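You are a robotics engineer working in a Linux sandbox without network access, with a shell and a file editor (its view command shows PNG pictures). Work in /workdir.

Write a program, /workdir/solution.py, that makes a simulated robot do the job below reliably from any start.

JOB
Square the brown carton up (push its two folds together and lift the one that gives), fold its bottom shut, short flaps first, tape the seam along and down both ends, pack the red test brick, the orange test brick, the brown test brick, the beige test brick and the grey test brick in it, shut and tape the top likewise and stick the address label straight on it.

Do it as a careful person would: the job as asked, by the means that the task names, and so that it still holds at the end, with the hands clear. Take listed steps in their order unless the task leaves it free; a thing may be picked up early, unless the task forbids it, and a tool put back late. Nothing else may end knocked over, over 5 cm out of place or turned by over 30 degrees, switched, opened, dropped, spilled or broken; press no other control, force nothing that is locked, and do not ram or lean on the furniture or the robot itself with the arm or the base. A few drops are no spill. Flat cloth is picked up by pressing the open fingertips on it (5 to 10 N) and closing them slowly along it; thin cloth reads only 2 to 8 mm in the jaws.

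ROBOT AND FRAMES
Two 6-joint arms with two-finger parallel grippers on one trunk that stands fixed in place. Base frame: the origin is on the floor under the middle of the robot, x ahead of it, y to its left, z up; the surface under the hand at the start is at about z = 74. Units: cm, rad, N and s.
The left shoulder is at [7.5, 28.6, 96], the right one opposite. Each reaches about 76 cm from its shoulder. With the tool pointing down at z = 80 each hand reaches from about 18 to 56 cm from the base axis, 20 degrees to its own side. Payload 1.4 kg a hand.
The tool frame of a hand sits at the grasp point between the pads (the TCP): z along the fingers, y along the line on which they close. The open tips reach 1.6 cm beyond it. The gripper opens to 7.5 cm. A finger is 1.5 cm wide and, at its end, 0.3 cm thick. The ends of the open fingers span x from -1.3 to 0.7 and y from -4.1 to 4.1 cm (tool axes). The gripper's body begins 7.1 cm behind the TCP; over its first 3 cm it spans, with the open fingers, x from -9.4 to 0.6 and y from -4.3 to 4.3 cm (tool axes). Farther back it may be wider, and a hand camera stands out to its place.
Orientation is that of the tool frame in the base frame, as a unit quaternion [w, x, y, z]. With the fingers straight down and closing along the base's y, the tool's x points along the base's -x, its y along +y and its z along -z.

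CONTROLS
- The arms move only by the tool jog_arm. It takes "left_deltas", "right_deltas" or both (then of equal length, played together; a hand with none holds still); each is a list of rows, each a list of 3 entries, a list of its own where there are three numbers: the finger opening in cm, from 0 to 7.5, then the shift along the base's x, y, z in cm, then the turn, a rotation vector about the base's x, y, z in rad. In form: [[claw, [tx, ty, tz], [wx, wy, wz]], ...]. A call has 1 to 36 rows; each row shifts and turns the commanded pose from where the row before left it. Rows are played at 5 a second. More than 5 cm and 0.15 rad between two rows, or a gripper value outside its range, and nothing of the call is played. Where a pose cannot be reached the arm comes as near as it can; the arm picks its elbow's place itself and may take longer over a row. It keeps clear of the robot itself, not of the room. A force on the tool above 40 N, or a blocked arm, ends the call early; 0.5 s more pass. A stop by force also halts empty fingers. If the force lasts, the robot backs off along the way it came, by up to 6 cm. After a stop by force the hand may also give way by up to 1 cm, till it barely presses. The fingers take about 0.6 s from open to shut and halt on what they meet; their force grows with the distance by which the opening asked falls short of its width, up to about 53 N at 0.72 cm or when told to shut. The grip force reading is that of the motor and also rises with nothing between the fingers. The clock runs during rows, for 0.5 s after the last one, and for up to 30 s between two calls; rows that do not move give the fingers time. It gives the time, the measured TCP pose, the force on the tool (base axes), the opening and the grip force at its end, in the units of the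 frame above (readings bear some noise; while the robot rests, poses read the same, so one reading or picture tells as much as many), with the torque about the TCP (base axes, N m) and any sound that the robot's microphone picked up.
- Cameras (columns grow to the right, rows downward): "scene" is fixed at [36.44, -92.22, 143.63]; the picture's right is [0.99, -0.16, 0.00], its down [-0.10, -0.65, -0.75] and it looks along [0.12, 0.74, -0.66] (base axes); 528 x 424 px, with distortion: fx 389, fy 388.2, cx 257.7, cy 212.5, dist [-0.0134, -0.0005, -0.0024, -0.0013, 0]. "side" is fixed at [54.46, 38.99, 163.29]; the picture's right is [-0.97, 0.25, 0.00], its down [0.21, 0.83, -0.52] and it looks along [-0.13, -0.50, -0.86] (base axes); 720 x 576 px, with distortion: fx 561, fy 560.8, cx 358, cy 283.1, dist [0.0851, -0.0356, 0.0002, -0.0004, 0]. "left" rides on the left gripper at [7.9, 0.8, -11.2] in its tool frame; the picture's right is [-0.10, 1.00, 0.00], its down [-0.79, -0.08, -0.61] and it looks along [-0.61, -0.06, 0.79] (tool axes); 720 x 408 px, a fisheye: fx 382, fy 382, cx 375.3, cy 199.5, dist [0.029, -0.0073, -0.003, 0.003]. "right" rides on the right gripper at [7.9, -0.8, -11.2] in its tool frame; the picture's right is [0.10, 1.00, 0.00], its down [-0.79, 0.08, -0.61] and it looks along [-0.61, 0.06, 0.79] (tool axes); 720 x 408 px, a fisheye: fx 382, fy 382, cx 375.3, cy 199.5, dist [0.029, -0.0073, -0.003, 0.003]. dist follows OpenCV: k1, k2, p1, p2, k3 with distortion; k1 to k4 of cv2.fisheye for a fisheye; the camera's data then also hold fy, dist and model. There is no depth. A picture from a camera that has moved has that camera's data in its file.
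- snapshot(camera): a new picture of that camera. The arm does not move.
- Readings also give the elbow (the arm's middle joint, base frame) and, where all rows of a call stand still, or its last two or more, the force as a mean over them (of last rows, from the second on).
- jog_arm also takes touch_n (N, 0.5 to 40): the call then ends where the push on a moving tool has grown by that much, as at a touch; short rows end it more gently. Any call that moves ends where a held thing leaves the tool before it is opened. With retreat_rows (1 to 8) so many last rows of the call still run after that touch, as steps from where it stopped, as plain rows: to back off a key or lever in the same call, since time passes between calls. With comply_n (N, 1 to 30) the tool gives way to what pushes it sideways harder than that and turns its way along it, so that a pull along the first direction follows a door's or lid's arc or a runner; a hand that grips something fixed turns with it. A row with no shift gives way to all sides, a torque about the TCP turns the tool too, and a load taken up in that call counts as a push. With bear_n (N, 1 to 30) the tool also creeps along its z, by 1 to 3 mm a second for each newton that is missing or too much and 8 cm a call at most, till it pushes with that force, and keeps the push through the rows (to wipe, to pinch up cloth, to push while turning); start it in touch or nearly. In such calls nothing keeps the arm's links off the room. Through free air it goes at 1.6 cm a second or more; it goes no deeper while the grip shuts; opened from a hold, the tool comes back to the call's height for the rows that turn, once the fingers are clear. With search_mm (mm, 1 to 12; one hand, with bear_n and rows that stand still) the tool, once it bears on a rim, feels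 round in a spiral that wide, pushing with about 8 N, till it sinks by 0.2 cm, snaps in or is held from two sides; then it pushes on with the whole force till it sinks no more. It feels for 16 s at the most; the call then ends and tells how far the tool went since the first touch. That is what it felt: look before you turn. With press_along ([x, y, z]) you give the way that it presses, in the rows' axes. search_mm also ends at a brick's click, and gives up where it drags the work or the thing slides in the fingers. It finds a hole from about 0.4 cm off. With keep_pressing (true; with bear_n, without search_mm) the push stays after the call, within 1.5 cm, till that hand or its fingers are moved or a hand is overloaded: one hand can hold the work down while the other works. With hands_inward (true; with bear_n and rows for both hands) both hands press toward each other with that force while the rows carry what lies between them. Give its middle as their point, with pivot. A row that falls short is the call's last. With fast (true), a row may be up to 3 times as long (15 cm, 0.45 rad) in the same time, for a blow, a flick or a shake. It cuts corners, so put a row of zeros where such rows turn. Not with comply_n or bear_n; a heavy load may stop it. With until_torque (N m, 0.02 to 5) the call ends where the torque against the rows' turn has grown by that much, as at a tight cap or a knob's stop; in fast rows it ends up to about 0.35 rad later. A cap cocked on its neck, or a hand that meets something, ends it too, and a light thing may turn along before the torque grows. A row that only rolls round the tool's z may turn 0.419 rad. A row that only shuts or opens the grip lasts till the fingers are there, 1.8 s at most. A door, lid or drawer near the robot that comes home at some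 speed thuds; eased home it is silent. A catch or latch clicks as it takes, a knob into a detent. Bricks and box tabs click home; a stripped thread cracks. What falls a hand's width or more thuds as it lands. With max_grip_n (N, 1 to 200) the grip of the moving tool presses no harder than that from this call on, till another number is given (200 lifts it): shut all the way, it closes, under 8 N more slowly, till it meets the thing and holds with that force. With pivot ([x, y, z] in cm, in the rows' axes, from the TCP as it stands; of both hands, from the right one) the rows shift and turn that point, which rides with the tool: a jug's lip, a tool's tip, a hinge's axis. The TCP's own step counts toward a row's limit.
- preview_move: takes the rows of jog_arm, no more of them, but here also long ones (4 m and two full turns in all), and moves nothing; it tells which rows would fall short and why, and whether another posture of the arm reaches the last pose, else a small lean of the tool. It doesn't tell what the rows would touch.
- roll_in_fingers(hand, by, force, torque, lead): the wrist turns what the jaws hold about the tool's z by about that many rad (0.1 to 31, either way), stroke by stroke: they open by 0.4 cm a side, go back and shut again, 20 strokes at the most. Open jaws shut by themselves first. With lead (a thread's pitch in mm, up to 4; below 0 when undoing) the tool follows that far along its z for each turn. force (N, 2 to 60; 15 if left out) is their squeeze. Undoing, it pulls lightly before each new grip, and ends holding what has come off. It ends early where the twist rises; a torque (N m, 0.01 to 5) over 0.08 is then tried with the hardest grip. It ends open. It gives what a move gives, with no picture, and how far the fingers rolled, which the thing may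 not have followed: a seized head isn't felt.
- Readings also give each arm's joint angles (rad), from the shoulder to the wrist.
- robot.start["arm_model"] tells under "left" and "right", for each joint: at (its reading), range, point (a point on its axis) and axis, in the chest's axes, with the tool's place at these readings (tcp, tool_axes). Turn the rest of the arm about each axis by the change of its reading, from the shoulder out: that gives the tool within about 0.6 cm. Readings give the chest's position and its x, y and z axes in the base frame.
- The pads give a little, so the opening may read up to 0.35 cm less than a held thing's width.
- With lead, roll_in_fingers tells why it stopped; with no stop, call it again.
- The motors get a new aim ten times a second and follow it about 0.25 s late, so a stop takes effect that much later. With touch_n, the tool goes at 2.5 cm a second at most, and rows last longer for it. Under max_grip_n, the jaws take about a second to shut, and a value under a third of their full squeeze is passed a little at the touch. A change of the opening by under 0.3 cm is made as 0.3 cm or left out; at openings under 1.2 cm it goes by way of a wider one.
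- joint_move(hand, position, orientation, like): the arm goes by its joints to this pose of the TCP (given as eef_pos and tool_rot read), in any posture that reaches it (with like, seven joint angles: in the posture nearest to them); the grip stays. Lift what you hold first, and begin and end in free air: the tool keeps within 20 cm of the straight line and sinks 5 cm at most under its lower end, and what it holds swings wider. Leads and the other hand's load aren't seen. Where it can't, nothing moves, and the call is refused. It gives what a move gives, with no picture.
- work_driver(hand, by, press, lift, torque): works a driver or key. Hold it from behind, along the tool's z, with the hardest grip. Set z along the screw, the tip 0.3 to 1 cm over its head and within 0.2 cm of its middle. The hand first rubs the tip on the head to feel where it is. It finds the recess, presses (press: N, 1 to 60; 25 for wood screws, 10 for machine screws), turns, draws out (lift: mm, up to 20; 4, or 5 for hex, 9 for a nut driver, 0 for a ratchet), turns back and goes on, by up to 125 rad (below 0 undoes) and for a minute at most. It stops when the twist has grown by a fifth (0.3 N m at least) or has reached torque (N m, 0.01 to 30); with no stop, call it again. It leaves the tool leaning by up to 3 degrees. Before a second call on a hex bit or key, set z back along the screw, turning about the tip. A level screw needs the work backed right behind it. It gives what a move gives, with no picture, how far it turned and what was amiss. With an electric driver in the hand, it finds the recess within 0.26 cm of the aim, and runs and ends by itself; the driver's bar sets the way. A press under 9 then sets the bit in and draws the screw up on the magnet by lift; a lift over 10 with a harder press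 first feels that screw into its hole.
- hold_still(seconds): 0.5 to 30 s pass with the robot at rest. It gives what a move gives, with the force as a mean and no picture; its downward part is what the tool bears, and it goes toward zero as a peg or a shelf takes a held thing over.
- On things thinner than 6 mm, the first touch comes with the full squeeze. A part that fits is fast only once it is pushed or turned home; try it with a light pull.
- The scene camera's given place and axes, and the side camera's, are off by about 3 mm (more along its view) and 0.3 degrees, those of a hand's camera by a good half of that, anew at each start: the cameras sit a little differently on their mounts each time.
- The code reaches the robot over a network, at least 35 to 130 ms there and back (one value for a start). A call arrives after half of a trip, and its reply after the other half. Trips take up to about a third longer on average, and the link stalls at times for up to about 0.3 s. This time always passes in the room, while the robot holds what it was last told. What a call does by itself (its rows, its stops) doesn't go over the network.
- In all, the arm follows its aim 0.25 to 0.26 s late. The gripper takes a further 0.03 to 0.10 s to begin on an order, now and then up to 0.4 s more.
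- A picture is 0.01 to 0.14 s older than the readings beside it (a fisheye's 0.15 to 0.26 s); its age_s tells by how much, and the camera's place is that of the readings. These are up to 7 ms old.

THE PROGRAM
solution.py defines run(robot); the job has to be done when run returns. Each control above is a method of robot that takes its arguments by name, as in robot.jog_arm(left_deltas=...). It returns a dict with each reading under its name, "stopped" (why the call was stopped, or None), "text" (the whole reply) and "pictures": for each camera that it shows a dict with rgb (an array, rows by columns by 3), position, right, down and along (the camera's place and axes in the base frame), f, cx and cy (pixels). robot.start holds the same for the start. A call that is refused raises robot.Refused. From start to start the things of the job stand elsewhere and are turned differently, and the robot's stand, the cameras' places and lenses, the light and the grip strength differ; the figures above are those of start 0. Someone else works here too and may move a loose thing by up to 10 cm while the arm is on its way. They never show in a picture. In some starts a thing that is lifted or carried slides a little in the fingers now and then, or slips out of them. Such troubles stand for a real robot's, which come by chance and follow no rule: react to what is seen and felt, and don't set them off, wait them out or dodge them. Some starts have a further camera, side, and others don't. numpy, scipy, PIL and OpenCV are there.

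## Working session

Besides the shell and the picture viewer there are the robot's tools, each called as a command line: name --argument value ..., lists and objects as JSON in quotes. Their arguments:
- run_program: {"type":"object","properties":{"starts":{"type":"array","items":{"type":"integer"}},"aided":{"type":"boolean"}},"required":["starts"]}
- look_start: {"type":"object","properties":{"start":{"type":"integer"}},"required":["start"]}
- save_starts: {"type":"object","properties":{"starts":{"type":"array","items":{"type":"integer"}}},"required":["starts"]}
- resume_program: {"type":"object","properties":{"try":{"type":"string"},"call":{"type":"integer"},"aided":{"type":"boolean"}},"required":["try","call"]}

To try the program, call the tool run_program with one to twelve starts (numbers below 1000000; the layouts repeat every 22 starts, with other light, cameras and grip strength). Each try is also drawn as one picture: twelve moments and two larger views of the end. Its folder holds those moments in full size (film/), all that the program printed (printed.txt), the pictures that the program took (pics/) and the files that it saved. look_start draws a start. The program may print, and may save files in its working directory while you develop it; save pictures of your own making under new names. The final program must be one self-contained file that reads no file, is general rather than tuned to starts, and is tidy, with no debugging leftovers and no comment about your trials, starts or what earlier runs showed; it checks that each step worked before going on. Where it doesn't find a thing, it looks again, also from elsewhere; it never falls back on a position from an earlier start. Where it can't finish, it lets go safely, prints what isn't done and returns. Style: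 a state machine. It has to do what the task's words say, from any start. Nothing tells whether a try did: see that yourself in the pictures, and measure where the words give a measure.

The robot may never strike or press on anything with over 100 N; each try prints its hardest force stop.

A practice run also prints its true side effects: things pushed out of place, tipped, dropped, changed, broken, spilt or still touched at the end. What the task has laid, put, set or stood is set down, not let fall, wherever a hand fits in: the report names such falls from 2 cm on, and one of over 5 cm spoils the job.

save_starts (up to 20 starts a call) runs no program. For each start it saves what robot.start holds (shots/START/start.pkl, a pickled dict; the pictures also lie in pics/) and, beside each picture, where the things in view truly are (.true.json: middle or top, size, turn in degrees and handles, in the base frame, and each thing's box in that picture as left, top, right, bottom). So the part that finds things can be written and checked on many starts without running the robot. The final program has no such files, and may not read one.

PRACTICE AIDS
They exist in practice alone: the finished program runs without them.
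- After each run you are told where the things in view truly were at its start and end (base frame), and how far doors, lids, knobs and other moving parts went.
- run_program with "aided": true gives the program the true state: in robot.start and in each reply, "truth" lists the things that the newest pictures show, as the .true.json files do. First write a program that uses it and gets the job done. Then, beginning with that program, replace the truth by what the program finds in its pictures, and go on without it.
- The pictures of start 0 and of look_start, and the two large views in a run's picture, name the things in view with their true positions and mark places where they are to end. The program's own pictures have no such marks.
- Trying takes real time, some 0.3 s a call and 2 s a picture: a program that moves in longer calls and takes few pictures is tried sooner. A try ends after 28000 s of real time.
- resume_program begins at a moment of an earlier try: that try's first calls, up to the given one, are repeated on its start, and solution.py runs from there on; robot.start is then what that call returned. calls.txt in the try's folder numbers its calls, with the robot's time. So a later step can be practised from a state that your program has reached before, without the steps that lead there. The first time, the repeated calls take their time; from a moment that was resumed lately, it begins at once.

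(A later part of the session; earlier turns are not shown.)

```bash
cd /workdir; cat src/c_clear.py src/c_shapes.py src/e_job.py src/f_gun.py
```

```text
class Block:
    """An upright or tilted box that the hands keep clear of."""

    def __init__(self, pose, size):
        self.pose, self.half = pose, np.asarray(size, float) / 2

    def distance(self, points):
        q = np.abs(self.pose.inv()(points)) - self.half
        return np.linalg.norm(np.maximum(q, 0), axis=-1) + np.minimum(q.max(-1), 0)


def blocks_of(parts):
    """A block round each of a thing's parts."""
    return [Block(pose * Pose((prism.corners.min(0) + prism.corners.max(0)) / 2), np.ptp(prism.corners, axis=0)) for pose, prism in parts]


@lru_cache(maxsize=64)
def finger_balls(opening):
    """Spheres (x, y, z, radius) in the tool frame that fill the two wedge-shaped fingers."""
    balls = []
    for t in np.linspace(0, 1, 9):
        r = 0.15 + 1.2 * t
        for x in np.linspace(0.7 - r, -1.3 - 8.1 * t + r, 2 + int(4 * t)):
            balls += [(x, side * (opening / 2 + r), 1.45 - 8.4 * t, r) for side in (1, -1)]
    return np.array(balls)


def arm_balls(hand, pose, opening):
    """Spheres in the base frame that fill the fingers, the hand, its camera, the wrist and the forearm."""
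    arm = ARMS[hand]
    own = [(x, y, -8.6, 1.6) for x in (-7.9, -5.6, -3.2, -0.9) for y in (-2.8, 0, 2.8)]
    own += [(-4.4, 0, z, 3.1) for z in (-11.5, -14)]
    own += [(x, -0.1 * arm.sign * x, -11.8, 0.7) for x in np.linspace(0, 7, 6)] + [(8.6, -0.8 * arm.sign, -12.1, 2.0)]
    balls = np.vstack([finger_balls(opening), own])
    balls[:, :3] = pose(balls[:, :3])
    _, axes, at = arm.chain(arm.solve(pose)[0])
    up, fore = -arm.sign * axes[4], unit(turn(axes[2], arm.FORE_TILT) @ (at[3] - at[2]))
    rest = [(*at[4], 3.6), (*(at[4] + 4 * up), 3.4), (*(at[4] + 7.5 * up), 3.0), (*at[3], 4.0)]
    rest += [(*(at[3] - t * fore), 3.2) for t in np.linspace(4, 24, 6)]
    rest += [(*(at[1] + t * (at[2] - at[1])), 4.2) for t in np.linspace(0, 1, 7)]
    return np.vstack([balls, rest])


def clearance(balls, blocks):
    """The least gap between spheres and blocks."""
    return min(((block.distance(balls[:, :3]) - balls[:, 3]).min() for block in blocks), default=np.inf)


def apart(balls, others):
    """The least gap between two sets of spheres."""
    return (np.linalg.norm(balls[:, None, :3] - others[:, :3], axis=2) - balls[:, 3:] - others[:, 3]).min()


PLATE = Block(Pose((3.5, 0, 87)), (27, 88, 5))  # the arms' own mounting plate


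def ease(hand, *poses):
    """The least margin, in degrees, to the arm's limits; a cm of room to the robot's own body counts as five."""
    worst = ARMS[hand].margin(*poses)
    for pose in poses:
        balls = arm_balls(hand, pose, 3)
        worst = min(worst, 5 * min(apart(balls[:-13], balls[-7:]), clearance(balls[:-7], [PLATE]) - 1))
    return worst


# Colours as the logarithms of red over green and green over blue, lit and shaded, with the range of the
# logarithm of brightness. All are taken relative to the table, which cancels the light and the camera's cast.
COLOURS = {
    "card": ((0.29, 0.39), (0.36, 0.50), (-1.0, 0.6)),
    "red": ((0.70, 0.22), (0.95, 0.29), (-1.4, 0.1)),
    "orange": ((0.58, 0.52), (0.69, 0.74), (-1.2, 0.3)),
    "brown": ((0.33, 0.25), (0.45, 0.35), (-1.4, -0.1)),
    "beige": ((0.22, 0.39), (0.26, 0.48), (-0.7, 0.6)),
    "grey": ((0.11, 0.09), (0.10, 0.07), (-0.9, 0.3)),
    "white": ((0.06, 0.04), (0.14, 0.12), (0.35, 1.2)),
    "plastic": ((0.75, 0.05), (1.25, 0.25), (-1.0, 0.5)),
    "tape": ((0.38, 0.55), (0.62, 1.00), (-1.0, 0.5)),
    "hole": (None, None, (-9, -0.8)),
}


def likeness(features, colour):
    """From 0 to 1: how well pixels (brightness and two colour ratios) match a colour."""
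    lit, shaded, (dark, bright) = COLOURS[colour]
    miss = (np.maximum(dark - features[..., 0], 0) + np.maximum(features[..., 0] - bright, 0)) ** 2 / 0.2 ** 2
    if lit:
        span, off = np.float32(shaded) - np.float32(lit), features[..., 1:] - np.float32(lit)
        off = off - np.clip(off @ span / (span @ span), 0, 1)[..., None] * span
        miss = miss + (off ** 2).sum(-1) / (0.045 + 0.1 * math.hypot(*lit)) ** 2
    return np.exp(-0.5 * miss ** 1.5)


class Prism:
    """A convex outline, counter-clockwise in the x-y plane, drawn out along z; it keeps points along its edges."""

    def __init__(self, outline, low, high, colour, spacing=0.8):
        outline = np.array(outline, float)
        n = len(outline)
        sides = np.roll(outline, -1, 0) - outline
        normals = np.array([unit((dy, -dx, 0)) for dx, dy in sides])
        self.normals = np.vstack([normals, -Z, Z])
        self.offsets = np.r_[(normals[:, :2] * outline).sum(1), -low, high]
        self.corners = np.array([(*p, z) for z in (low, high) for p in outline])
        self.colour = colour
        edges = [(i + k * n, (i + 1) % n + k * n, i, n + k) for i in range(n) for k in (0, 1)]
        edges += [(i, i + n, i, (i - 1) % n) for i in range(n) if high - low > spacing]
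        marks = []
        for a, b, *faces in edges:
            a, b = self.corners[a], self.corners[b]
            count = max(1, round(np.linalg.norm(b - a) / spacing))
            marks += [(*(a + (k + 0.5) / count * (b - a)), *unit(b - a), *faces) for k in range(count)]
        marks = np.array(marks)
        self.points, self.ways, self.faces = marks[:, :3], marks[:, 3:6], marks[:, 6:].astype(int)

    def contour(self, eye):
        """The edge points on the outline as seen from a place, and the way out across it at each."""
        front = (self.normals @ eye > self.offsets)[self.faces]
        keep = front[:, 0] != front[:, 1]
        points = self.points[keep]
        out = np.cross(self.ways[keep], points - eye)
        out *= np.sign((out * self.normals[self.faces[keep]].sum(1)).sum(1))[:, None]
        return points, out / np.maximum(np.linalg.norm(out, axis=1), 1e-9)[:, None]

    def hit(self, eye, points):
        """At what fraction of the way from the eye to each point the ray enters; infinite where it misses."""
        rates = (points - eye) @ self.normals.T
        at = (self.offsets - self.normals @ eye) / np.where(np.abs(rates) < 1e-9, 1e-9, rates)
        enter, leave = np.where(rates < 0, at, 0).max(1), np.where(rates < 0, np.inf, at).min(1)
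        return np.where(enter < leave, enter, np.inf)


def slab(xs, ys, zs, colour, spacing=0.8):
    return Prism([(xs[0], ys[0]), (xs[1], ys[0]), (xs[1], ys[1]), (xs[0], ys[1])], *zs, colour, spacing)


def disc(x, y, radius, zs, colour, sides=24):
    angles = np.linspace(0, 2 * np.pi, sides, endpoint=False)
    return Prism(np.c_[x + radius * np.cos(angles), y + radius * np.sin(angles)], *zs, colour, 1.5)


# The carton's frame lies in the middle of its upper opening: x across the seam and away from the robot, y along it.
LENGTH, WIDTH, WALL, FLAP, BOARD = 24.7, 17.7, 10.1, 8.6, 0.35
SHORT, LONG = 12.2, 8.7  # from the middle to the hinges of the short and the long flaps
SKIN = (-BOARD / 2, BOARD / 2)
WALLS = (slab(SKIN, (-12.2, 12.2), (-WALL, 0), "card", 1.0), slab(SKIN, (-8.7, 8.7), (0.3 - WALL, -0.3), "card", 1.0))
FLAPS = (slab(SKIN, (-11.9, 11.9), (0, FLAP), "card", 1.0), slab(SKIN, (-8.2, 8.2), (0, FLAP), "card", 1.0))
SPREAD, SHUT = (0, 0, 0, 0), (90, 90, 90, 90)


def carton(pose, upper, lower, angle=90):
    """The carton's panels; its flaps' angles go far, left, near, right, and angle is that between its walls."""
    across = 17 * (turn(Z, angle) @ -Y)
    near_left, near_right = vec(-8.5, 12, 0), vec(-8.5, -12, 0)
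    corners = (near_right + across, near_left + across, near_left, near_right)
    parts = []
    for i in range(4):
        a, b = corners[i], corners[(i + 1) % 4]
        out = unit(np.cross(b - a, Z))
        wall = pose * Pose((a + b) / 2 + BOARD / 2 * out, frame(Z, out))
        sunk = BOARD * (i % 2)
        parts += [(wall, WALLS[i % 2]), (wall * Pose(-sunk * Z, turn(Y, -upper[i])), FLAPS[i % 2]),
                  (wall * Pose((sunk - WALL) * Z, turn(Y, 180 + lower[i])), FLAPS[i % 2])]
    return parts


LYING = Pose((-WALL / 2, 0, WIDTH / 2), turn(Y, -90))  # the carton's frame above the middle of the wall it lies on

BRICK = vec(9.0, 4.2, 3.2)
BRICK_COLOURS = ("red", "orange", "brown", "beige", "grey")
BRICK_BODIES = {c: slab(*np.outer(BRICK, (-0.5, 0.5)), c, 0.6) for c in BRICK_COLOURS}
BRICK_HOLES = [disc(x, 0, 0.7, (1.58, 1.62), "hole", 10) for x in (-2.6, 0, 2.6)]


def brick(pose, colour):
    return [(pose, part) for part in (BRICK_BODIES[colour], *BRICK_HOLES)]


# The gun's frame lies in its roller: x from the handle towards the roller, y towards the roll.
ROLLER, ROLL, BALANCE = 1.2, vec(-10.45, 5.9, 0), vec(-12, 5, 0)
HANDLE = [(a * x, a * y) for a in (1, -1) for x, y in ((1.05, -1.3), (1.05, 1.3), (0.75, 1.6), (-0.75, 1.6))]
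GUN = [(Pose((0, 3.2, 0), frame(X, Y)), Prism(HANDLE, -29.2, -16.6, "plastic")),
       (Pose(ROLL), disc(0, 0, 5.33, (-2.4, 2.5), "tape")), (Pose(ROLL), disc(0, 0, 3.6, (2.5, 2.55), "plastic")),
       (Pose(), disc(0, 0, ROLLER, (2.5, 2.6), "hole", 12))]

LABEL = slab((-5.7, 5.7), (-3.8, 3.8), (-0.02, 0.02), "white")
LABEL_HEIGHT, FEEDER = 7.5, vec(11.8, 12, 7.5)


def gun_lying(x, y, yaw):
    """The gun on its side with the middle of its roll at a place on the table."""
    return level((x, y, TABLE + 2.9), yaw) * Pose(-ROLL)


def on_table(numbers, height=0.0):
    return level((*numbers[:2], TABLE + height), numbers[2])


def flat_shape(numbers):
    return carton(on_table(numbers) * LYING, SPREAD, SPREAD, 2)


def tube_shape(numbers):
    """The carton lying with both ends open; the fourth number is the angle between its walls."""
    return carton(on_table(numbers) * LYING, SPREAD, SPREAD, numbers[3])


def rim(taped, numbers):
    """The frame of the standing carton, which rests on its taped bottom or else on the edges of its open flaps."""
    return on_table(numbers, WALL + (BOARD if taped else FLAP))


def standing_shape(taped, numbers):
    """After the place and the angle between the walls come the angles of the upper flaps."""
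    return carton(rim(taped, numbers) * Pose((0, 8.5 * math.cos(math.radians(numbers[3])), 0)), numbers[4:], SHUT if taped else SPREAD, numbers[3])


def brick_shape(colour, numbers):
    return brick(on_table(numbers, BRICK[2] / 2), colour)


def gun_shape(numbers):
    return [(gun_lying(*numbers) * pose, part) for pose, part in GUN]


def label_shape(numbers):
    return [(on_table(numbers, LABEL_HEIGHT), LABEL)]


def other(hand):
    return HANDS[hand == "left"]


def body_points(parts):
    """Spheres of no size along the edges of a thing's parts."""
    points = np.vstack([pose(prism.points[::2]) for pose, prism in parts])
    return np.c_[points, np.zeros(len(points))]


VIEWS = (  # poses of the left and the right hand from which their cameras cover the table
    (Pose((33, 24, 100), heading(-5, 72)), Pose((33, -52, 100), heading(-15, 75))),
    (Pose((42, 28, 98), frame((0.2, -0.2, -1), Y)), Pose((44, -28, 98), frame((0.25, 0, -1), Y))),
    (Pose((42, 6, 98), frame((0.3, 0, -1), (-0.5, -1, 0))), Pose((38, -44, 97), heading(55, 62))),
    (Pose((40, 10, 97), heading(-72, 52)), Pose((28, -36, 97), heading(10, 52))),
)


REST = {"left": Pose((34, 20, 108), heading(-40, 40)), "right": Pose((28, -52, 108), heading(10, 40))}
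ROOM = [Block(Pose((55, -20, TABLE - 5)), (66, 200, 10)), Block(Pose((83, 0, 90)), (20, 80, 40))]  # the table, the instruction card


class Bench:
    """What is known about the things on the table, and the ways of finding them."""

    def __init__(self, robot):
        self.robot, self.rig = robot, Rig(robot)
        self.eyes = Eyes(robot, self.rig)
        self.carton = self.gun = self.label = self.gun_grip = self.gun_home = self.work_place = None
        self.label_grip = self.label_along = self.brick_grip = self.errand = None
        self.bricks, self.packed = {}, {}  # the bricks on the table, and the rows of those in the carton
        self.upright = self.holding = False  # whether the carton's top is up, and whether the left hand holds its flaps shut
        self.seams = 0
        self.visits, self.failures, self.tries, self.broken_off = Counter(), Counter(), 0, None
        self.loads = {hand: [] for hand in HANDS}  # the parts of what each hand holds, in its own frame

    def find_bricks(self, shots):
        for colour in BRICK_COLOURS:
            if colour not in self.bricks and colour not in self.packed:
                spots = self.eyes.spots(colour, shots, (22, 78, -25, 52), TABLE + 2.5, 4, 3)
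                guesses = [Thing(partial(brick_shape, colour), (*spot, 0)) for spot in spots]
                found = self.eyes.best(guesses, shots, 3, 90, 0.75, self.carton.parts())
                if found and found.sure(20 * math.sqrt(len(shots))):
                    self.bricks[colour] = found

    def find_gun(self, shots, spin=60):
        spots = self.eyes.spots("plastic", shots, (28, 85, -92, -20), TABLE + 5.5, 5, 3)
        found = self.eyes.best([Thing(gun_shape, (*spot, 15)) for spot in spots], shots, 2.25, spin, 0.75, self.carton.parts())
        return found if found and found.sure(40) else None

    def find_label(self, shots):
        spots = self.eyes.spots("white", shots, (46, 76, -15, 35), TABLE + LABEL_HEIGHT, 6, 4)
        found = self.eyes.best([Thing(label_shape, (*spot, 0)) for spot in spots], shots, 3, 50, 0.75)
        return found if found and found.sure(60, 0.7) else None

    def survey(self):
        """Looks at the table from several sides, finds everything and calibrates the arms on it."""
        rig, eyes = self.rig, self.eyes
        shots = [eyes.develop(name, picture) for name, picture in rig.last.get("pictures", {}).items() if name in eyes.errors]
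        self.bricks = {}
        for left, right in VIEWS:
            lower = -2.0 * self.tries * Z
            rig.glide(left=left.shifted(lower), right=right.shifted(lower))
            rig.wait(0.5)
            shots += eyes.shoot("scene", *HANDS)
        fixed = [shot for shot in shots if shot.name not in HANDS]
        self.carton = eyes.best([Thing(flat_shape, (45, -17, 10))], fixed[-2:], 21, 32, 1.5)
        if not self.carton.sure(60):
            raise Setback("the carton was not found")
        self.find_bricks(fixed[:4])
        self.gun = self.find_gun(fixed[-2:])
        if not eyes.calibrate([t for t in (self.carton, self.gun, *self.bricks.values()) if t], shots):
            raise Setback("the hands' cameras could not be matched with the table")
        self.bricks = {colour: thing for colour, thing in self.bricks.items() if thing.sure(150, 0.65)}
        self.find_bricks(shots)
        self.gun = self.gun if self.gun and self.gun.sure(150) else self.find_gun(shots)
        self.label = self.find_label(shots)
        if not self.gun or not self.label or len(self.bricks) < len(BRICK_COLOURS):
            raise Setback("not everything was found")

    def obstacles(self, *but):
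        """Blocks for the bricks on the table and the label feeder."""
        blocks = [Block(on_table(t.numbers, BRICK[2] / 2), BRICK) for colour, t in self.bricks.items() if colour not in but]
        return blocks + [Block(on_table(self.label.numbers, FEEDER[2] / 2) * Pose(2.6 * X), FEEDER)]

    def surroundings(self):
        """Blocks for all that a hand has to keep clear of."""
        gun = [] if self.gun_grip else blocks_of(self.gun.parts()[:2] + self.gun.parts()[3:])
        return ROOM + self.obstacles() + gun + blocks_of(self.carton.parts())

    def balls(self, hand, pose, claw=None):
        """Spheres that fill an arm and what it holds."""
        balls = arm_balls(hand, pose, self.rig.claw[hand] if claw is None else claw)
        if self.loads[hand]:
            balls = np.vstack([balls, body_points([(pose * place, prism) for place, prism in self.loads[hand]])])
        return balls

    def travel(self, hand, goal, claw=None):
        """Takes a hand to a pose by the plainest route that keeps clear of the things and of the other arm."""
        rig, blocks, start = self.rig, self.surroundings(), self.rig.aim[hand]
        claw = rig.claw[hand] if claw is None else claw
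        others = self.balls(other(hand), rig.aim[other(hand)])

        @lru_cache(maxsize=None)
        def room(a, b):
            poses = ARMS[hand].swing(a, b)
            sweep = [self.balls(hand, pose, claw) for pose in poses]
            return min(clearance(np.vstack(sweep), blocks), min(apart(balls, others) for balls in sweep[::-2]) - 2, ease(hand, *poses[::-2]) / 5 + 1)

        leaving, arriving = ([[], [end.shifted(6 * Z)], [end.shifted(13 * Z)], [(end * Pose(-7 * Z)).shifted(4 * Z)]] for end in (start, goal))
        routes = [a + via + b + [goal] for via in ([], [REST[hand]]) for a in leaving for b in arriving]
        enough, best = min(2.5, room(goal, goal) - 0.2), (-np.inf, None)
        for route in sorted(routes, key=len):
            gap = min(room(a, b) for a, b in zip([start] + route, route))
            if gap > best[0] + 0.2:
                best = (gap, route)
            if gap >= enough:
                break
        self.note("travel %s %.1f via %d" % (hand, best[0], len(best[1]) - 1), quiet=best[0] >= 1.5)
        if not rig.glide(claws={hand: claw}, **{hand: best[1]}) and rig.aim[hand].gap(ARMS[hand].nearest(goal))[0] > 2:
            raise Setback(f"the {hand} arm did not get through")

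    def look(self, thing, *cameras, count=40, **options):
        """Fits a thing to new pictures from the cameras named, and if they don't show it, from all cameras."""
        shots = self.eyes.shoot(*cameras)
        if self.eyes.refind(thing, shots, count, **options):
            return True
        shots += self.eyes.shoot(*(name for name in self.eyes.errors if name not in cameras))
        return self.eyes.refind(thing, shots, count, **options)

    def approach(self, hand, thing, hover, claw, cameras=None, **options):
        """Takes a hand to its pose by a thing, hover(), and follows the thing if it is seen to lie elsewhere."""
        for _ in range(4):
            pose = hover()
            self.travel(hand, pose, claw)
            self.rig.settle(**{hand: pose})
            if not self.look(thing, *(cameras or [hand]), **options):
                return False
            distance, angle = pose.gap(hover())
            if distance < 1.5 and angle < 8:
                return True
        return False


GUN_WEIGHT = 5.0
WORK = Pose((-19.3, 3.2, -0.4), frame(turn(Y, -15) @ -Z, X))  # the grip for taping, with the camera towards the roller
CARRY = [Pose((-20.3, 3.2, -0.4), frame(turn(Y, -tilt) @ -Z, -X)) for tilt in (20, 30, 42)]  # grips for moving the gun
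PARKING = ((43, -60, 30), (41, -66, 20), (48, -72, 0), (48, -78, -10))  # the first two suit both kinds of grip


class Gun(Bench):
    """Picking the tape gun up and laying it down, always with the right hand."""

    def with_gun(self, gun):
        """The command under which the hand carries the gun at a pose."""
        return ARMS["right"].lean(gun * self.gun_grip, GUN_WEIGHT * Z, gun(BALANCE))

    def holds_gun(self):
        return 1.6 < self.rig.width("right") < 3.4 and self.rig.claw["right"] == 0

    def reach(self, grip, *places):
        """The least margin of the arm's joints for a grip on the gun lying at these places."""
        return ARMS["right"].margin(*((gun_lying(*place) * grip).shifted(rise * Z) for place in places for rise in (0, 7)))

    def take_gun(self, grip, rise=3.0):
        rig = self.rig

        def hold():
            return gun_lying(*self.gun.numbers) * grip

        if not self.approach("right", self.gun, lambda: hold().shifted(7 * Z), 6):
            raise Setback("the tape gun was not where it had been", "seek_gun")
        if self.gun_home is None:
            self.gun_home = self.gun.numbers.copy()
        rig.move(right=[hold().shifted(3.5 * Z), hold()], speed=1.5, rest=2)
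        rig.grip("right", 0)
        self.gun_grip, lying = grip, gun_lying(*self.gun.numbers)
        self.loads["right"] = [(grip.inv() * pose, prism) for pose, prism in GUN]
        if self.holds_gun():
            rig.move(right=[self.with_gun(lying), self.with_gun(lying.shifted(rise * Z))], speed=1)
        self.check_gun()

    def check_gun(self):
        if not self.holds_gun():
            self.rig.grip("right", 6)
            self.gun_grip, self.loads["right"] = None, []
            self.rig.move(right=self.rig.aim["right"].shifted(8 * Z))
            raise Setback("the tape gun is not in the hand", "seek_gun")

    def lay_gun(self, place):
        rig, lying = self.rig, gun_lying(*place)
        self.travel("right", self.with_gun(lying.shifted(3 * Z)))
        self.check_gun()
        rig.settle(right=lying.shifted(3 * Z) * self.gun_grip)
        rig.move(right=[self.with_gun(lying.shifted(0.3 * Z)), lying * self.gun_grip], speed=0.7, rest=2)
        rig.grip("right", 6)
        self.gun_grip, self.loads["right"] = None, []
        rig.move(right=rig.aim["right"].shifted(7 * Z), speed=2, rest=2)
        self.gun.numbers = vec(*place)
        if not self.look(self.gun, "right"):
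            raise Setback("the tape gun is not where it was laid", "seek_gun")

    def move_gun(self, place):
        if not self.gun_grip:
            self.take_gun(max(CARRY, key=lambda grip: min(self.reach(grip, self.gun.numbers, place), 20)))
        self.lay_gun(place)

    def return_gun(self):
        """Lays the gun back where it lay at first, or just beside that place if the carton now stands too near."""
        blocks = blocks_of(self.carton.parts())

        def merit(place):
            hands = [arm_balls("right", gun_lying(*place) * grip, 6) for grip in CARRY]
            room = clearance(np.vstack([body_points(gun_shape(place)), *hands]), blocks)
            return min(room, 1.5) - np.linalg.norm((place - self.gun_home) * (0.4, 0.4, 0.07))

        place = max((self.gun_home + (x, y, yaw) for x in (0, -1.5, 1.5) for y in (0, -1.5, -3) for yaw in (0, 8, 16)), key=merit)
        self.note("gun home %s %.1f" % (place - self.gun_home, merit(place)))
        self.move_gun(place)
        if np.greater(on_table(self.gun.numbers).gap(on_table(self.gun_home)), (3.6 + 0.2 * self.tries, 22)).any():
            raise Setback("the tape gun is not back at its place")
```

```bash
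cd /workdir; cat src/g_square.py src/z_job.py
```

```text
SEAM = 28  # the carton's turn at the work place, at which both hands reach all along its seam
VIEW_CARTON = {"left": Pose((37, 4, 105), heading(-75, 42)), "right": Pose((30, -50, 103), heading(30, 46))}
FOLD_LIMIT = 135


def standing(upright, place, flaps):
    return Thing(partial(standing_shape, upright), (*place, 90 if upright else 85, *flaps), (1 if upright else 8, 15, 15, 15, 15), hinges=[4, 5, 6, 7])


def at_left_fold(place, gap=0.0, height=0.0, push=0.0, down=0.0, tilt=27):
    """The command that sets the closed left fingertips on the table by the flat carton's left fold."""
    R = turn(X, -tilt) @ turn(Y, -15) @ frame(-Z, -X)
    return ARMS["left"].lean(place * tip(R, (-1, 12.3 + gap, height)), place.R @ vec(0, -push, -down))


def at_right_fold(place, claw, angle, push=0.0, down=0.0, gap=0.0, rise=0.0):
    """The command that holds the right fold at an angle: against the closed fingers, or between the open ones."""
    R = turn(X, 14 if claw else -3) @ turn(Y, -32) @ frame(-Z, -X)
    point = vec(-1, -12.2 - gap - (0 if claw else 0.4), rise - np.interp(angle, (2, 10, 30), (0.3, 0.6, 1.5))) + 17 * (turn(X, -angle) @ -Y)
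    return ARMS["right"].lean(place * tip(R, point + claw / 2 * R[:, 1]), place.R @ vec(0, push, -down), place(point))


class Squaring(Gun):
    """From the flat carton to one that stands square and bottom up at the work place."""

    def squaring_room(self, numbers):
        """Above 0 where the carton can be squared up, and 1 or more where there is room and reach to spare."""
        place = on_table(numbers)
        folded = body_points(tube_shape((*numbers[:3], FOLD_LIMIT)))
        hand = arm_balls("left", at_left_fold(place, gap=1.5), 0)
        room = clearance(np.vstack([folded, hand]), self.obstacles())
        reach = min(ARMS["left"].margin(at_left_fold(place, 1, push=15, down=10)),
                    ARMS["right"].margin(*(at_right_fold(place, *state) for state in ((0, 10, 21), (OPEN, 30, 0, 0, 1), (OPEN, 80, 0, 0, 2, 6)))))
        return min((room - 1.5) / 2.5, (reach - 3) / 14, (place((0, 12, 0))[0] - 35.5) / 2.5)

    def squaring_place(self):
        """The nearest good place for squaring the carton up, at the turn that it has."""
        x, y, yaw = self.carton.numbers[:3]
        if self.squaring_room((x, y, yaw)) > 0.3:
            return vec(x, y, yaw)
        return max((vec(a, b, yaw) for a in range(38, 52, 2) for b in range(-38, -12, 2)),
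                   key=lambda p: min(self.squaring_room(p), 1) - 0.01 * math.hypot(p[0] - x, p[1] - y) - 0.025 * max(46 - p[0], 0))

    def find_work_place(self):
        """Where the carton stands while it is folded, taped and packed."""
        for y in range(-26, -38, -1):
            if clearance(body_points(carton(level((44.5, y, TABLE + WALL), SEAM), SPREAD, SHUT)), self.obstacles()) > 4.5:
                break
        return vec(44.5, y, SEAM)

    def clear_gun(self):
        """Moves the gun out of the way of the carton and the hands."""
        room = Block(on_table(self.squaring_place()) * Pose(-11 * Y), (29, 46, 40))
        lying = Block(on_table(self.carton.numbers) * Pose(-8.5 * Y), (28, 43, 40))
        self.move_gun(next((p for p in PARKING if clearance(body_points(gun_shape(p)), [room, lying]) > 0.5), PARKING[-1]))

    def slide_carton(self):
        """Slides the flat carton under the open fingertips of the right hand to where it can be squared up."""
        rig, arm, goal = self.rig, ARMS["right"], self.squaring_place()
        if np.allclose(goal, self.carton.numbers[:3]):
            return
        self.carton = Thing(flat_shape, self.carton.numbers[:3])
        tool = tip(heading(0, 62), (0, -8.5, 1.0))
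        if not self.approach("right", self.carton, lambda: on_table(self.carton.numbers, 9) * tool, OPEN):
            raise Setback("the carton was not where it had been", "seek_carton")
        start, end = on_table(self.carton.numbers), on_table(goal) * Pose(-1.3 * X)
        routes = [[start, start.shifted(start.R @ vec(back, -right, 0)), end] for back, right in ((0, 0.5), (0, 3), (0, 7), (-4, 3))]

        def room(route):
            steps = [a.towards(b, t) for a, b in zip(route, route[1:]) for t in (0.4, 0.7, 1)]
            points = np.vstack([body_points(flat_shape((*s.p[:2], yaw_of(s)))) for s in steps])
            return min(clearance(points, self.obstacles() + blocks_of(self.gun.parts())), 1.5)

        route = max(routes, key=room)
        self.note("route %.1f to %s" % (room(route), goal))
        rig.move(right=[(start * tool).shifted(2 * Z), arm.lean(start * tool, -7 * Z)], speed=1.2, rest=2)
        rig.move(right=[arm.lean(b * tool, 4 * unit(b.p - a.p) - 7 * Z) for a, b in zip(route, route[1:])], speed=1.2, rest=3)
        rig.move(right=[rig.pose("right").shifted(-0.5 * Z), (end * tool).shifted(12 * Z)], speed=2, rest=2)
        self.carton.numbers[:3] = goal
        if not self.look(self.carton, "right", "scene"):
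            raise Setback("the carton was not seen after sliding it", "seek_carton")
        if self.squaring_room(self.carton.numbers) < min(0, self.squaring_room(goal)) - 0.2 - 0.3 * self.tries:
            raise Setback("the carton did not slide to its place")

    def face_folds(self):
        """Takes the open hands over the two folds of the lying carton and finds it afresh. Gives the angle between its walls."""
        self.carton = tube = Thing(tube_shape, np.r_[self.carton.numbers, 2][:4], (20,), hinges=[3])
        for _ in range(3):
            place, opened = on_table(tube.numbers), tube.numbers[3]
            ready = {"left": at_left_fold(place, 3 + opened / 20, 9), "right": at_right_fold(place, OPEN, opened + 6, gap=1, rise=7)}
            for hand in HANDS:
                self.travel(hand, ready[hand], OPEN)
            self.rig.settle(**ready)
            if not self.look(tube, *HANDS, count=60):
                break
            if place.gap(on_table(tube.numbers))[0] < 2 and abs(tube.numbers[3] - opened) < 15:
                return tube.numbers[3]
        raise Setback("the carton was not where it had been", "seek_carton")

    def set_left_at_fold(self):
        place = on_table(self.carton.numbers)
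        self.rig.move(left=[at_left_fold(place, 1.2, 4), at_left_fold(place, 0.9, 1.5)], claws={"left": 0}, speed=1.2)
        self.rig.move(left=at_left_fold(place, 0.8, down=3), speed=0.4)

    def press_folds(self, claw, *steps, speed=0.8):
        """Each step is the right fold's angle and the forces, inward and downward, on it. Gives the gap between the hands."""
        rig, place, tilt = self.rig, on_table(self.carton.numbers), (27, 22, 32)[self.tries % 3]
        if not rig.move(left=[at_left_fold(place, 0.8, 0, 0.72 * push, 6 + push / 5, tilt) for _, push, _ in steps],
                        right=[at_right_fold(place * Pose(1.1 * Y), claw, *step) for step in steps], speed=speed, rest=2):
            raise Setback("the hands were stopped at the folds")
        self.note("th %d" % steps[-1][0])
        return (rig.pose("left")(TIP) - rig.pose("right")(TIP)) @ place.R[:, 1]

    def open_carton(self):
        """Pushes the two folds together and lifts the right one, which gives, so far that it does not lie flat again."""
        rig, opened = self.rig, self.face_folds()
        if opened > 16:
            return
        if self.squaring_room(self.carton.numbers) < -0.9 and self.visits["slide_carton"] < 4:
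            raise Setback("the carton has been moved", "slide_carton")
        place = on_table(self.carton.numbers)
        self.set_left_at_fold()
        rig.move(right=[at_right_fold(place, 0, opened, gap=1.5, rise=rise) for rise in (4, 1.3)], claws={"right": 0}, speed=1.2)
        rig.move(right=at_right_fold(place, 0, opened, gap=1.2), speed=0.4)
        flat = self.press_folds(0, (opened, 0, 0), (opened, 6, 0), speed=0.6)
        force = 23 if opened < 6 else 12
        self.press_folds(0, (opened + 7, 6, 0), (opened + 8, 9, 0))
        closer = flat - self.press_folds(0, (opened + 10, force, 0), (opened + 13, force, 0), (opened + 16, force - 3, 0), (34, 10, 0), (42, 6, 0), speed=1.5)
        self.note("closer %.1f" % closer)
        if not 2.5 < closer < 7:
            self.press_folds(0, (opened, 5, 0), (opened, 0, 0))
            raise Setback("the carton did not open")
        self.press_folds(0, (52, 5, 0), (64, 4, 0), (77, 4, 1), speed=1.2)
        self.press_folds(0, (70, 0, 0), (50, 0, 0), (35, 0, 0), speed=1.8)
        rig.move(right=[at_right_fold(place, 0, 30, gap=2.5), at_right_fold(place, 0, 30, gap=2, rise=6)], left=at_left_fold(place, 1.5, 1), speed=2)
        self.carton.numbers[3] = 22

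    def square(self):
        """Hooks the right fold and takes it far past square, from where the tube springs back to square."""
        rig, opened = self.rig, self.face_folds()
        if opened < 10:
            raise Setback("the carton lies flat", "open_carton")
        place = on_table(self.carton.numbers)
        self.set_left_at_fold()
        rig.move(right=at_right_fold(place, OPEN, opened, gap=1), speed=1.5)
        steps = ((opened, 2, 0), (35, 3, 0), (45, 5, 0), (60, 5, 0), (70, 5, 2), (80, 4, 6), (90, 4, 10))
        self.press_folds(OPEN, *(step for step in steps if step[0] >= min(opened, 90)))
        place = place * Pose(1.1 * Y)
        rig.move(left=[at_left_fold(place, 2, 3, tilt=35), at_left_fold(place, 4, 7, tilt=35), at_left_fold(place, 13, 13)])
        rig.move(left=VIEW_CARTON["left"].shifted(10 * Y - 6 * Z), claws={"left": OPEN})
        rig.move(right=[at_right_fold(place, OPEN, a, 2, down) for a, down in ((105, 10), (120, 9), (FOLD_LIMIT, 8))], speed=1, rest=4)
        self.note("over")
        rig.move(right=[at_right_fold(place, OPEN, a, rise=rise) for a, rise in ((128, 1), (112, 2), (98, 2.5), (90, 7))], speed=1.5, rest=4)
        self.carton.numbers[3] = 85
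        if not self.look(self.carton, "left", "scene", count=60):
            raise Setback("the carton was not seen after squaring it", "seek_carton")
        self.note("rest %s" % self.carton.numbers)
        if self.carton.numbers[3] < 74:
            raise Setback("the carton does not stay square")

    def tip_up(self, depth, bend):
        """Pinches the upper flap of the lying carton and stands the carton on its far end at the work place.

        depth is how far that end lies from the middle of the walls; the flap ends bent in by bend degrees."""
        rig, landing = self.rig, on_table(self.work_place) * Pose((2 - WIDTH / 2, 0, 0))

        def path(side, skew, along, dip):
            shear = -8.5 * math.cos(math.radians(self.carton.numbers[3]))
            start, poses = on_table(self.carton.numbers) * Pose((depth, shear, 0)), []
            for part, angle, bent, lift in ((0, 0, -dip, 0), (0.1, 20, -dip / 2, 2), (0.6, 40, -8, 2.5), (1, 55, -7, 2),
                                            (1, 68, 0.1 * bend, 0.3), (1, 80, 0.6 * bend, -0.6), (1, 90, bend, -0.7)):
                walls = start.towards(landing, part).shifted(lift * Z) * Pose(R=turn(Y, angle)) * Pose((-depth, 0, WIDTH / 2))
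                flap = walls * Pose((-WALL / 2, 0, LONG), turn(Y, -bent))
                poses.append(flap * Pose((-6.4, along + shear, 0), turn(Z, skew) @ frame(X, side * Y)))
            level_with_flap = poses[0].shifted((TABLE + WIDTH + 0.2 - poses[0].p[2]) * Z)
            return [level_with_flap * Pose(-5 * Z), level_with_flap, *poses]

        def merit(way):
            side, skew, along, dip = way
            poses = path(*way)
            margin = ARMS["right"].margin(*poses)
            margin = ease("right", *poses[:4]) if margin > 5 else margin
            return min(margin, 11) - abs(skew) / 12 - abs(along) / 3 - dip / 6

        way = max(((side, side * skew, side * along, dip) for side in (1, -1) for skew in (12, 0, -15, -30) for along in (-2, 1.5, 5) for dip in (15, 22, 29)), key=merit)
        self.note("way %d %d %d %d" % way + " %.0f" % ease("right", *path(*way)))
        if not self.approach("right", self.carton, lambda: path(*way)[0].shifted(4 * Z), OPEN, cameras=("left", "scene")):
            raise Setback("the carton was not where it had been", "seek_carton")
        ahead, inside, grip, *swing = path(*way)
        rig.move(right=[ahead, inside], speed=1.5)
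        rig.move(right=grip.shifted(-0.3 * Z), speed=1, claws={"right": 0}, rest=3)
        self.note("pinched %.2f" % rig.width("right"))
        if rig.width("right") < 0.12:
            rig.move(right=ahead, claws={"right": OPEN})
            raise Setback("the flap is not in the fingers")
        rig.move(right=swing, speed=1.2, spin=4, rest=2)
        self.note("stood")
        rig.move(right=rig.pose("right"), speed=0.7)
        rig.grip("right", 5)
        rig.move(right=(swing[-1] * Pose(-5 * Z)).turned(turn(landing.R[:, 1], -15)).shifted(2 * Z), speed=2)

    def stand_up(self):
        self.work_place = self.find_work_place()
        self.tip_up(WALL / 2 + FLAP, 16)
        self.carton = standing(False, self.work_place, SPREAD)
        self.inspect()

    def inspect(self):
        """Finds the standing carton's place and its flaps' angles."""
        for hand in reversed(HANDS):
            self.travel(hand, VIEW_CARTON[hand], OPEN)
        self.rig.wait(0.5)
        if not self.look(self.carton, "scene", *HANDS, count=100):
            raise Setback("the carton does not stand at the work place", "seek_carton")
        self.note("inspected")


class Job(Labelling):
    """The state machine. A state that works out leads to the one that it returns, or else to the next in NEXT."""

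    NEXT = {"survey": "clear_gun", "clear_gun": "slide_carton", "slide_carton": "open_carton", "open_carton": "square",
            "square": "stand_up", "stand_up": "stage_gun", "stage_gun": "crease_flaps", "crease_flaps": "short_flaps",
            "short_flaps": "long_flaps", "long_flaps": "tape", "tape": "stow_gun", "lay_over": "stand_upright",
            "stand_upright": "pack", "set_brick": "pack", "put_brick": "pack", "fetch_label": "stick_label",
            "stick_label": "rub_label", "rub_label": "return_gun", "return_gun": "done"}
    MOST_FAILURES = 7

    def back_off(self):
        """Takes the load off the hands and draws empty ones back from whatever they are at."""
        rig = self.rig
        for hand in HANDS:
            pose = rig.pose(hand)
            if self.loads[hand] or (self.holding and hand == "left"):
                continue
            if rig.aim[hand].gap(pose)[0] > 1.5 or clearance(self.balls(hand, pose), self.surroundings()) < 2:
                rig.move(**{hand: pose}, speed=2, claws={hand: max(rig.claw[hand], 2.5)})
                rig.move(**{hand: (pose * Pose(-4 * Z)).shifted(3 * Z)}, speed=1.5)

    def look_round(self, **views):
        """Pictures from all cameras, with the hands named a little farther from their poses at each new attempt."""
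        for hand, pose in views.items():
            self.travel(hand, pose.shifted(vec(-2, 0, 1.5) * (self.tries % 4)), None if self.loads[hand] else OPEN)
        self.rig.wait(0.5)
        return self.eyes.shoot(*self.eyes.errors)

    def seek_gun(self):
        """Looks for the gun all over its side of the table, then goes back to the step that needed it."""
        found = self.find_gun(self.look_round(right=VIEWS[0][1].shifted(vec(3, -4, 2))), 180)
        if not found:
            raise Setback("the tape gun was not found")
        self.gun = found
        return self.broken_off

    def seek_bricks(self):
        """Looks for the bricks that are not yet packed on the table, and for those that are not there in the carton."""
        shots = self.look_round(left=VIEWS[self.tries % 2][0], right=Pose((40, -22, 104), plumb(25, 10)))
        shots += self.look_round(left=VIEWS[2][0], right=VIEW_CARTON["right"])
        self.bricks = {}
        self.find_bricks(shots)
        for colour in set(BRICK_COLOURS) - {*self.bricks, *self.packed}:
            fallen = Thing(partial(brick_shape, colour), (*self.carton.numbers[:2], 0))
            if not self.eyes.best([fallen], shots, 9, 90, 1.0, self.carton.parts()).sure(20, 0.4):
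                raise Setback(f"the {colour} brick was not found")
            self.packed[colour] = self.packing_grips()[0][-1]
        return "pack"

    def seek_label(self):
        """Looks for the label on its feeder, and else on the carton."""
        shots = self.look_round(left=VIEW_CARTON["left"].shifted(12 * Y), right=VIEW_CARTON["right"])
        found = self.find_label(shots)
        if found:
            self.label = found
            return "fetch_label"
        if self.eyes.best([Thing(stuck_label, self.carton.numbers[:3] + (0, 0, 90))], shots, 10, 30).sure(40):
            return "return_gun"
        raise Setback("the label was not found")

    def seek_carton(self):
        """Finds where the carton is and which way up, and picks the step that goes on from there."""
        was, here = self.broken_off, self.carton.numbers[:3]
        self.holding = False
        self.back_off()
        self.stow_gun()
        shots = self.look_round(**VIEW_CARTON)
        if was in ("slide_carton", "open_carton", "square", "stand_up"):
            guesses = {state: Thing(tube_shape, (*here, angle), (20,), hinges=[3])
                       for state, angle in (("slide_carton", 2), ("square", 40), ("stand_up", 85))}
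            guesses.update({"stage_gun": standing(False, here, SPREAD)} if was == "stand_up" else {})
        elif was in ("lay_over", "stand_upright"):
            guesses = {"lay_over": standing(False, here, SHUT), "stand_upright": Thing(lying_shape, (*here, 90), (1,)),
                       "pack": standing(True, here, SPREAD)}
        else:
            guesses = {was: standing(self.upright, here, self.carton.numbers[4:])}
        found = [state for state, thing in guesses.items() if self.eyes.refind(thing, shots, 100, wide=15)]
        if not found:
            raise Setback("the carton was not found")
        state = max(found, key=lambda state: guesses[state].matched ** 2 / guesses[state].seen)
        self.carton, self.upright = guesses[state], self.upright or state == "pack"
        if self.carton.shape is tube_shape:
            angle = self.carton.numbers[3]
            return "slide_carton" if angle < 8 else "square" if angle < 74 else "stand_up"
        return "long_flaps" if state == "tape" and self.carton.numbers[[4, 6]].min() < 72 else state

    def work(self, state="survey"):
        """Runs the states till the job is done or one of them has failed too often. Gives the last state."""
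        while state != "done":
            step = state, self.seams, len(self.packed)
            self.tries = self.failures[step]
            if self.tries == self.MOST_FAILURES:
                break
            self.visits[state] += 1
            self.note("== %s t%.0f" % (state, self.rig.last["time"]), plain=True)
            try:
                state = getattr(self, state)() or self.NEXT[state]
            except Setback as setback:
                print(f"{state}: {setback}")
                self.failures[step] += 1
                if not state.startswith(("seek", "shift")):
                    self.broken_off = state
                state = setback.state or state
                with suppress(Setback):
                    self.back_off()
            if self.note("next", state=state): return state
        return state

    def leave(self):
        """Sets down what the hands still hold and takes them clear of everything."""
        self.holding = False
        with suppress(Setback):
            self.back_off()
        with suppress(Setback):
            self.stow_gun()
        for hand in HANDS:
            with suppress(Setback):
                if self.loads[hand] and self.rig.width(hand) > 2.8:
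                    self.errand = self.errand[0], hand, self.bricks[self.errand[0]].numbers
                    self.set_brick()
                self.travel(hand, REST[hand], None if self.loads[hand] else OPEN)

    def report(self, state):
        steps = {"squaring the carton up": self.visits["stage_gun"], "shutting and taping the bottom": self.seams > 0,
                 **{f"packing the {colour} brick": colour in self.packed for colour in BRICK_COLOURS},
                 "shutting and taping the top": self.seams > 1, "sticking the label on": self.visits["return_gun"],
                 "putting the tape gun back": state == "done" or self.gun_home is None}
        left = [step for step, done in steps.items() if not done]
        print(f"Gave up at {state}. Not done: {', '.join(left)}." if left else "The carton is packed, taped and labelled.")


def run(robot):
    job = Job(robot)
    state = job.work()
    if state != "survey":
        job.leave()
    job.report(state)
```

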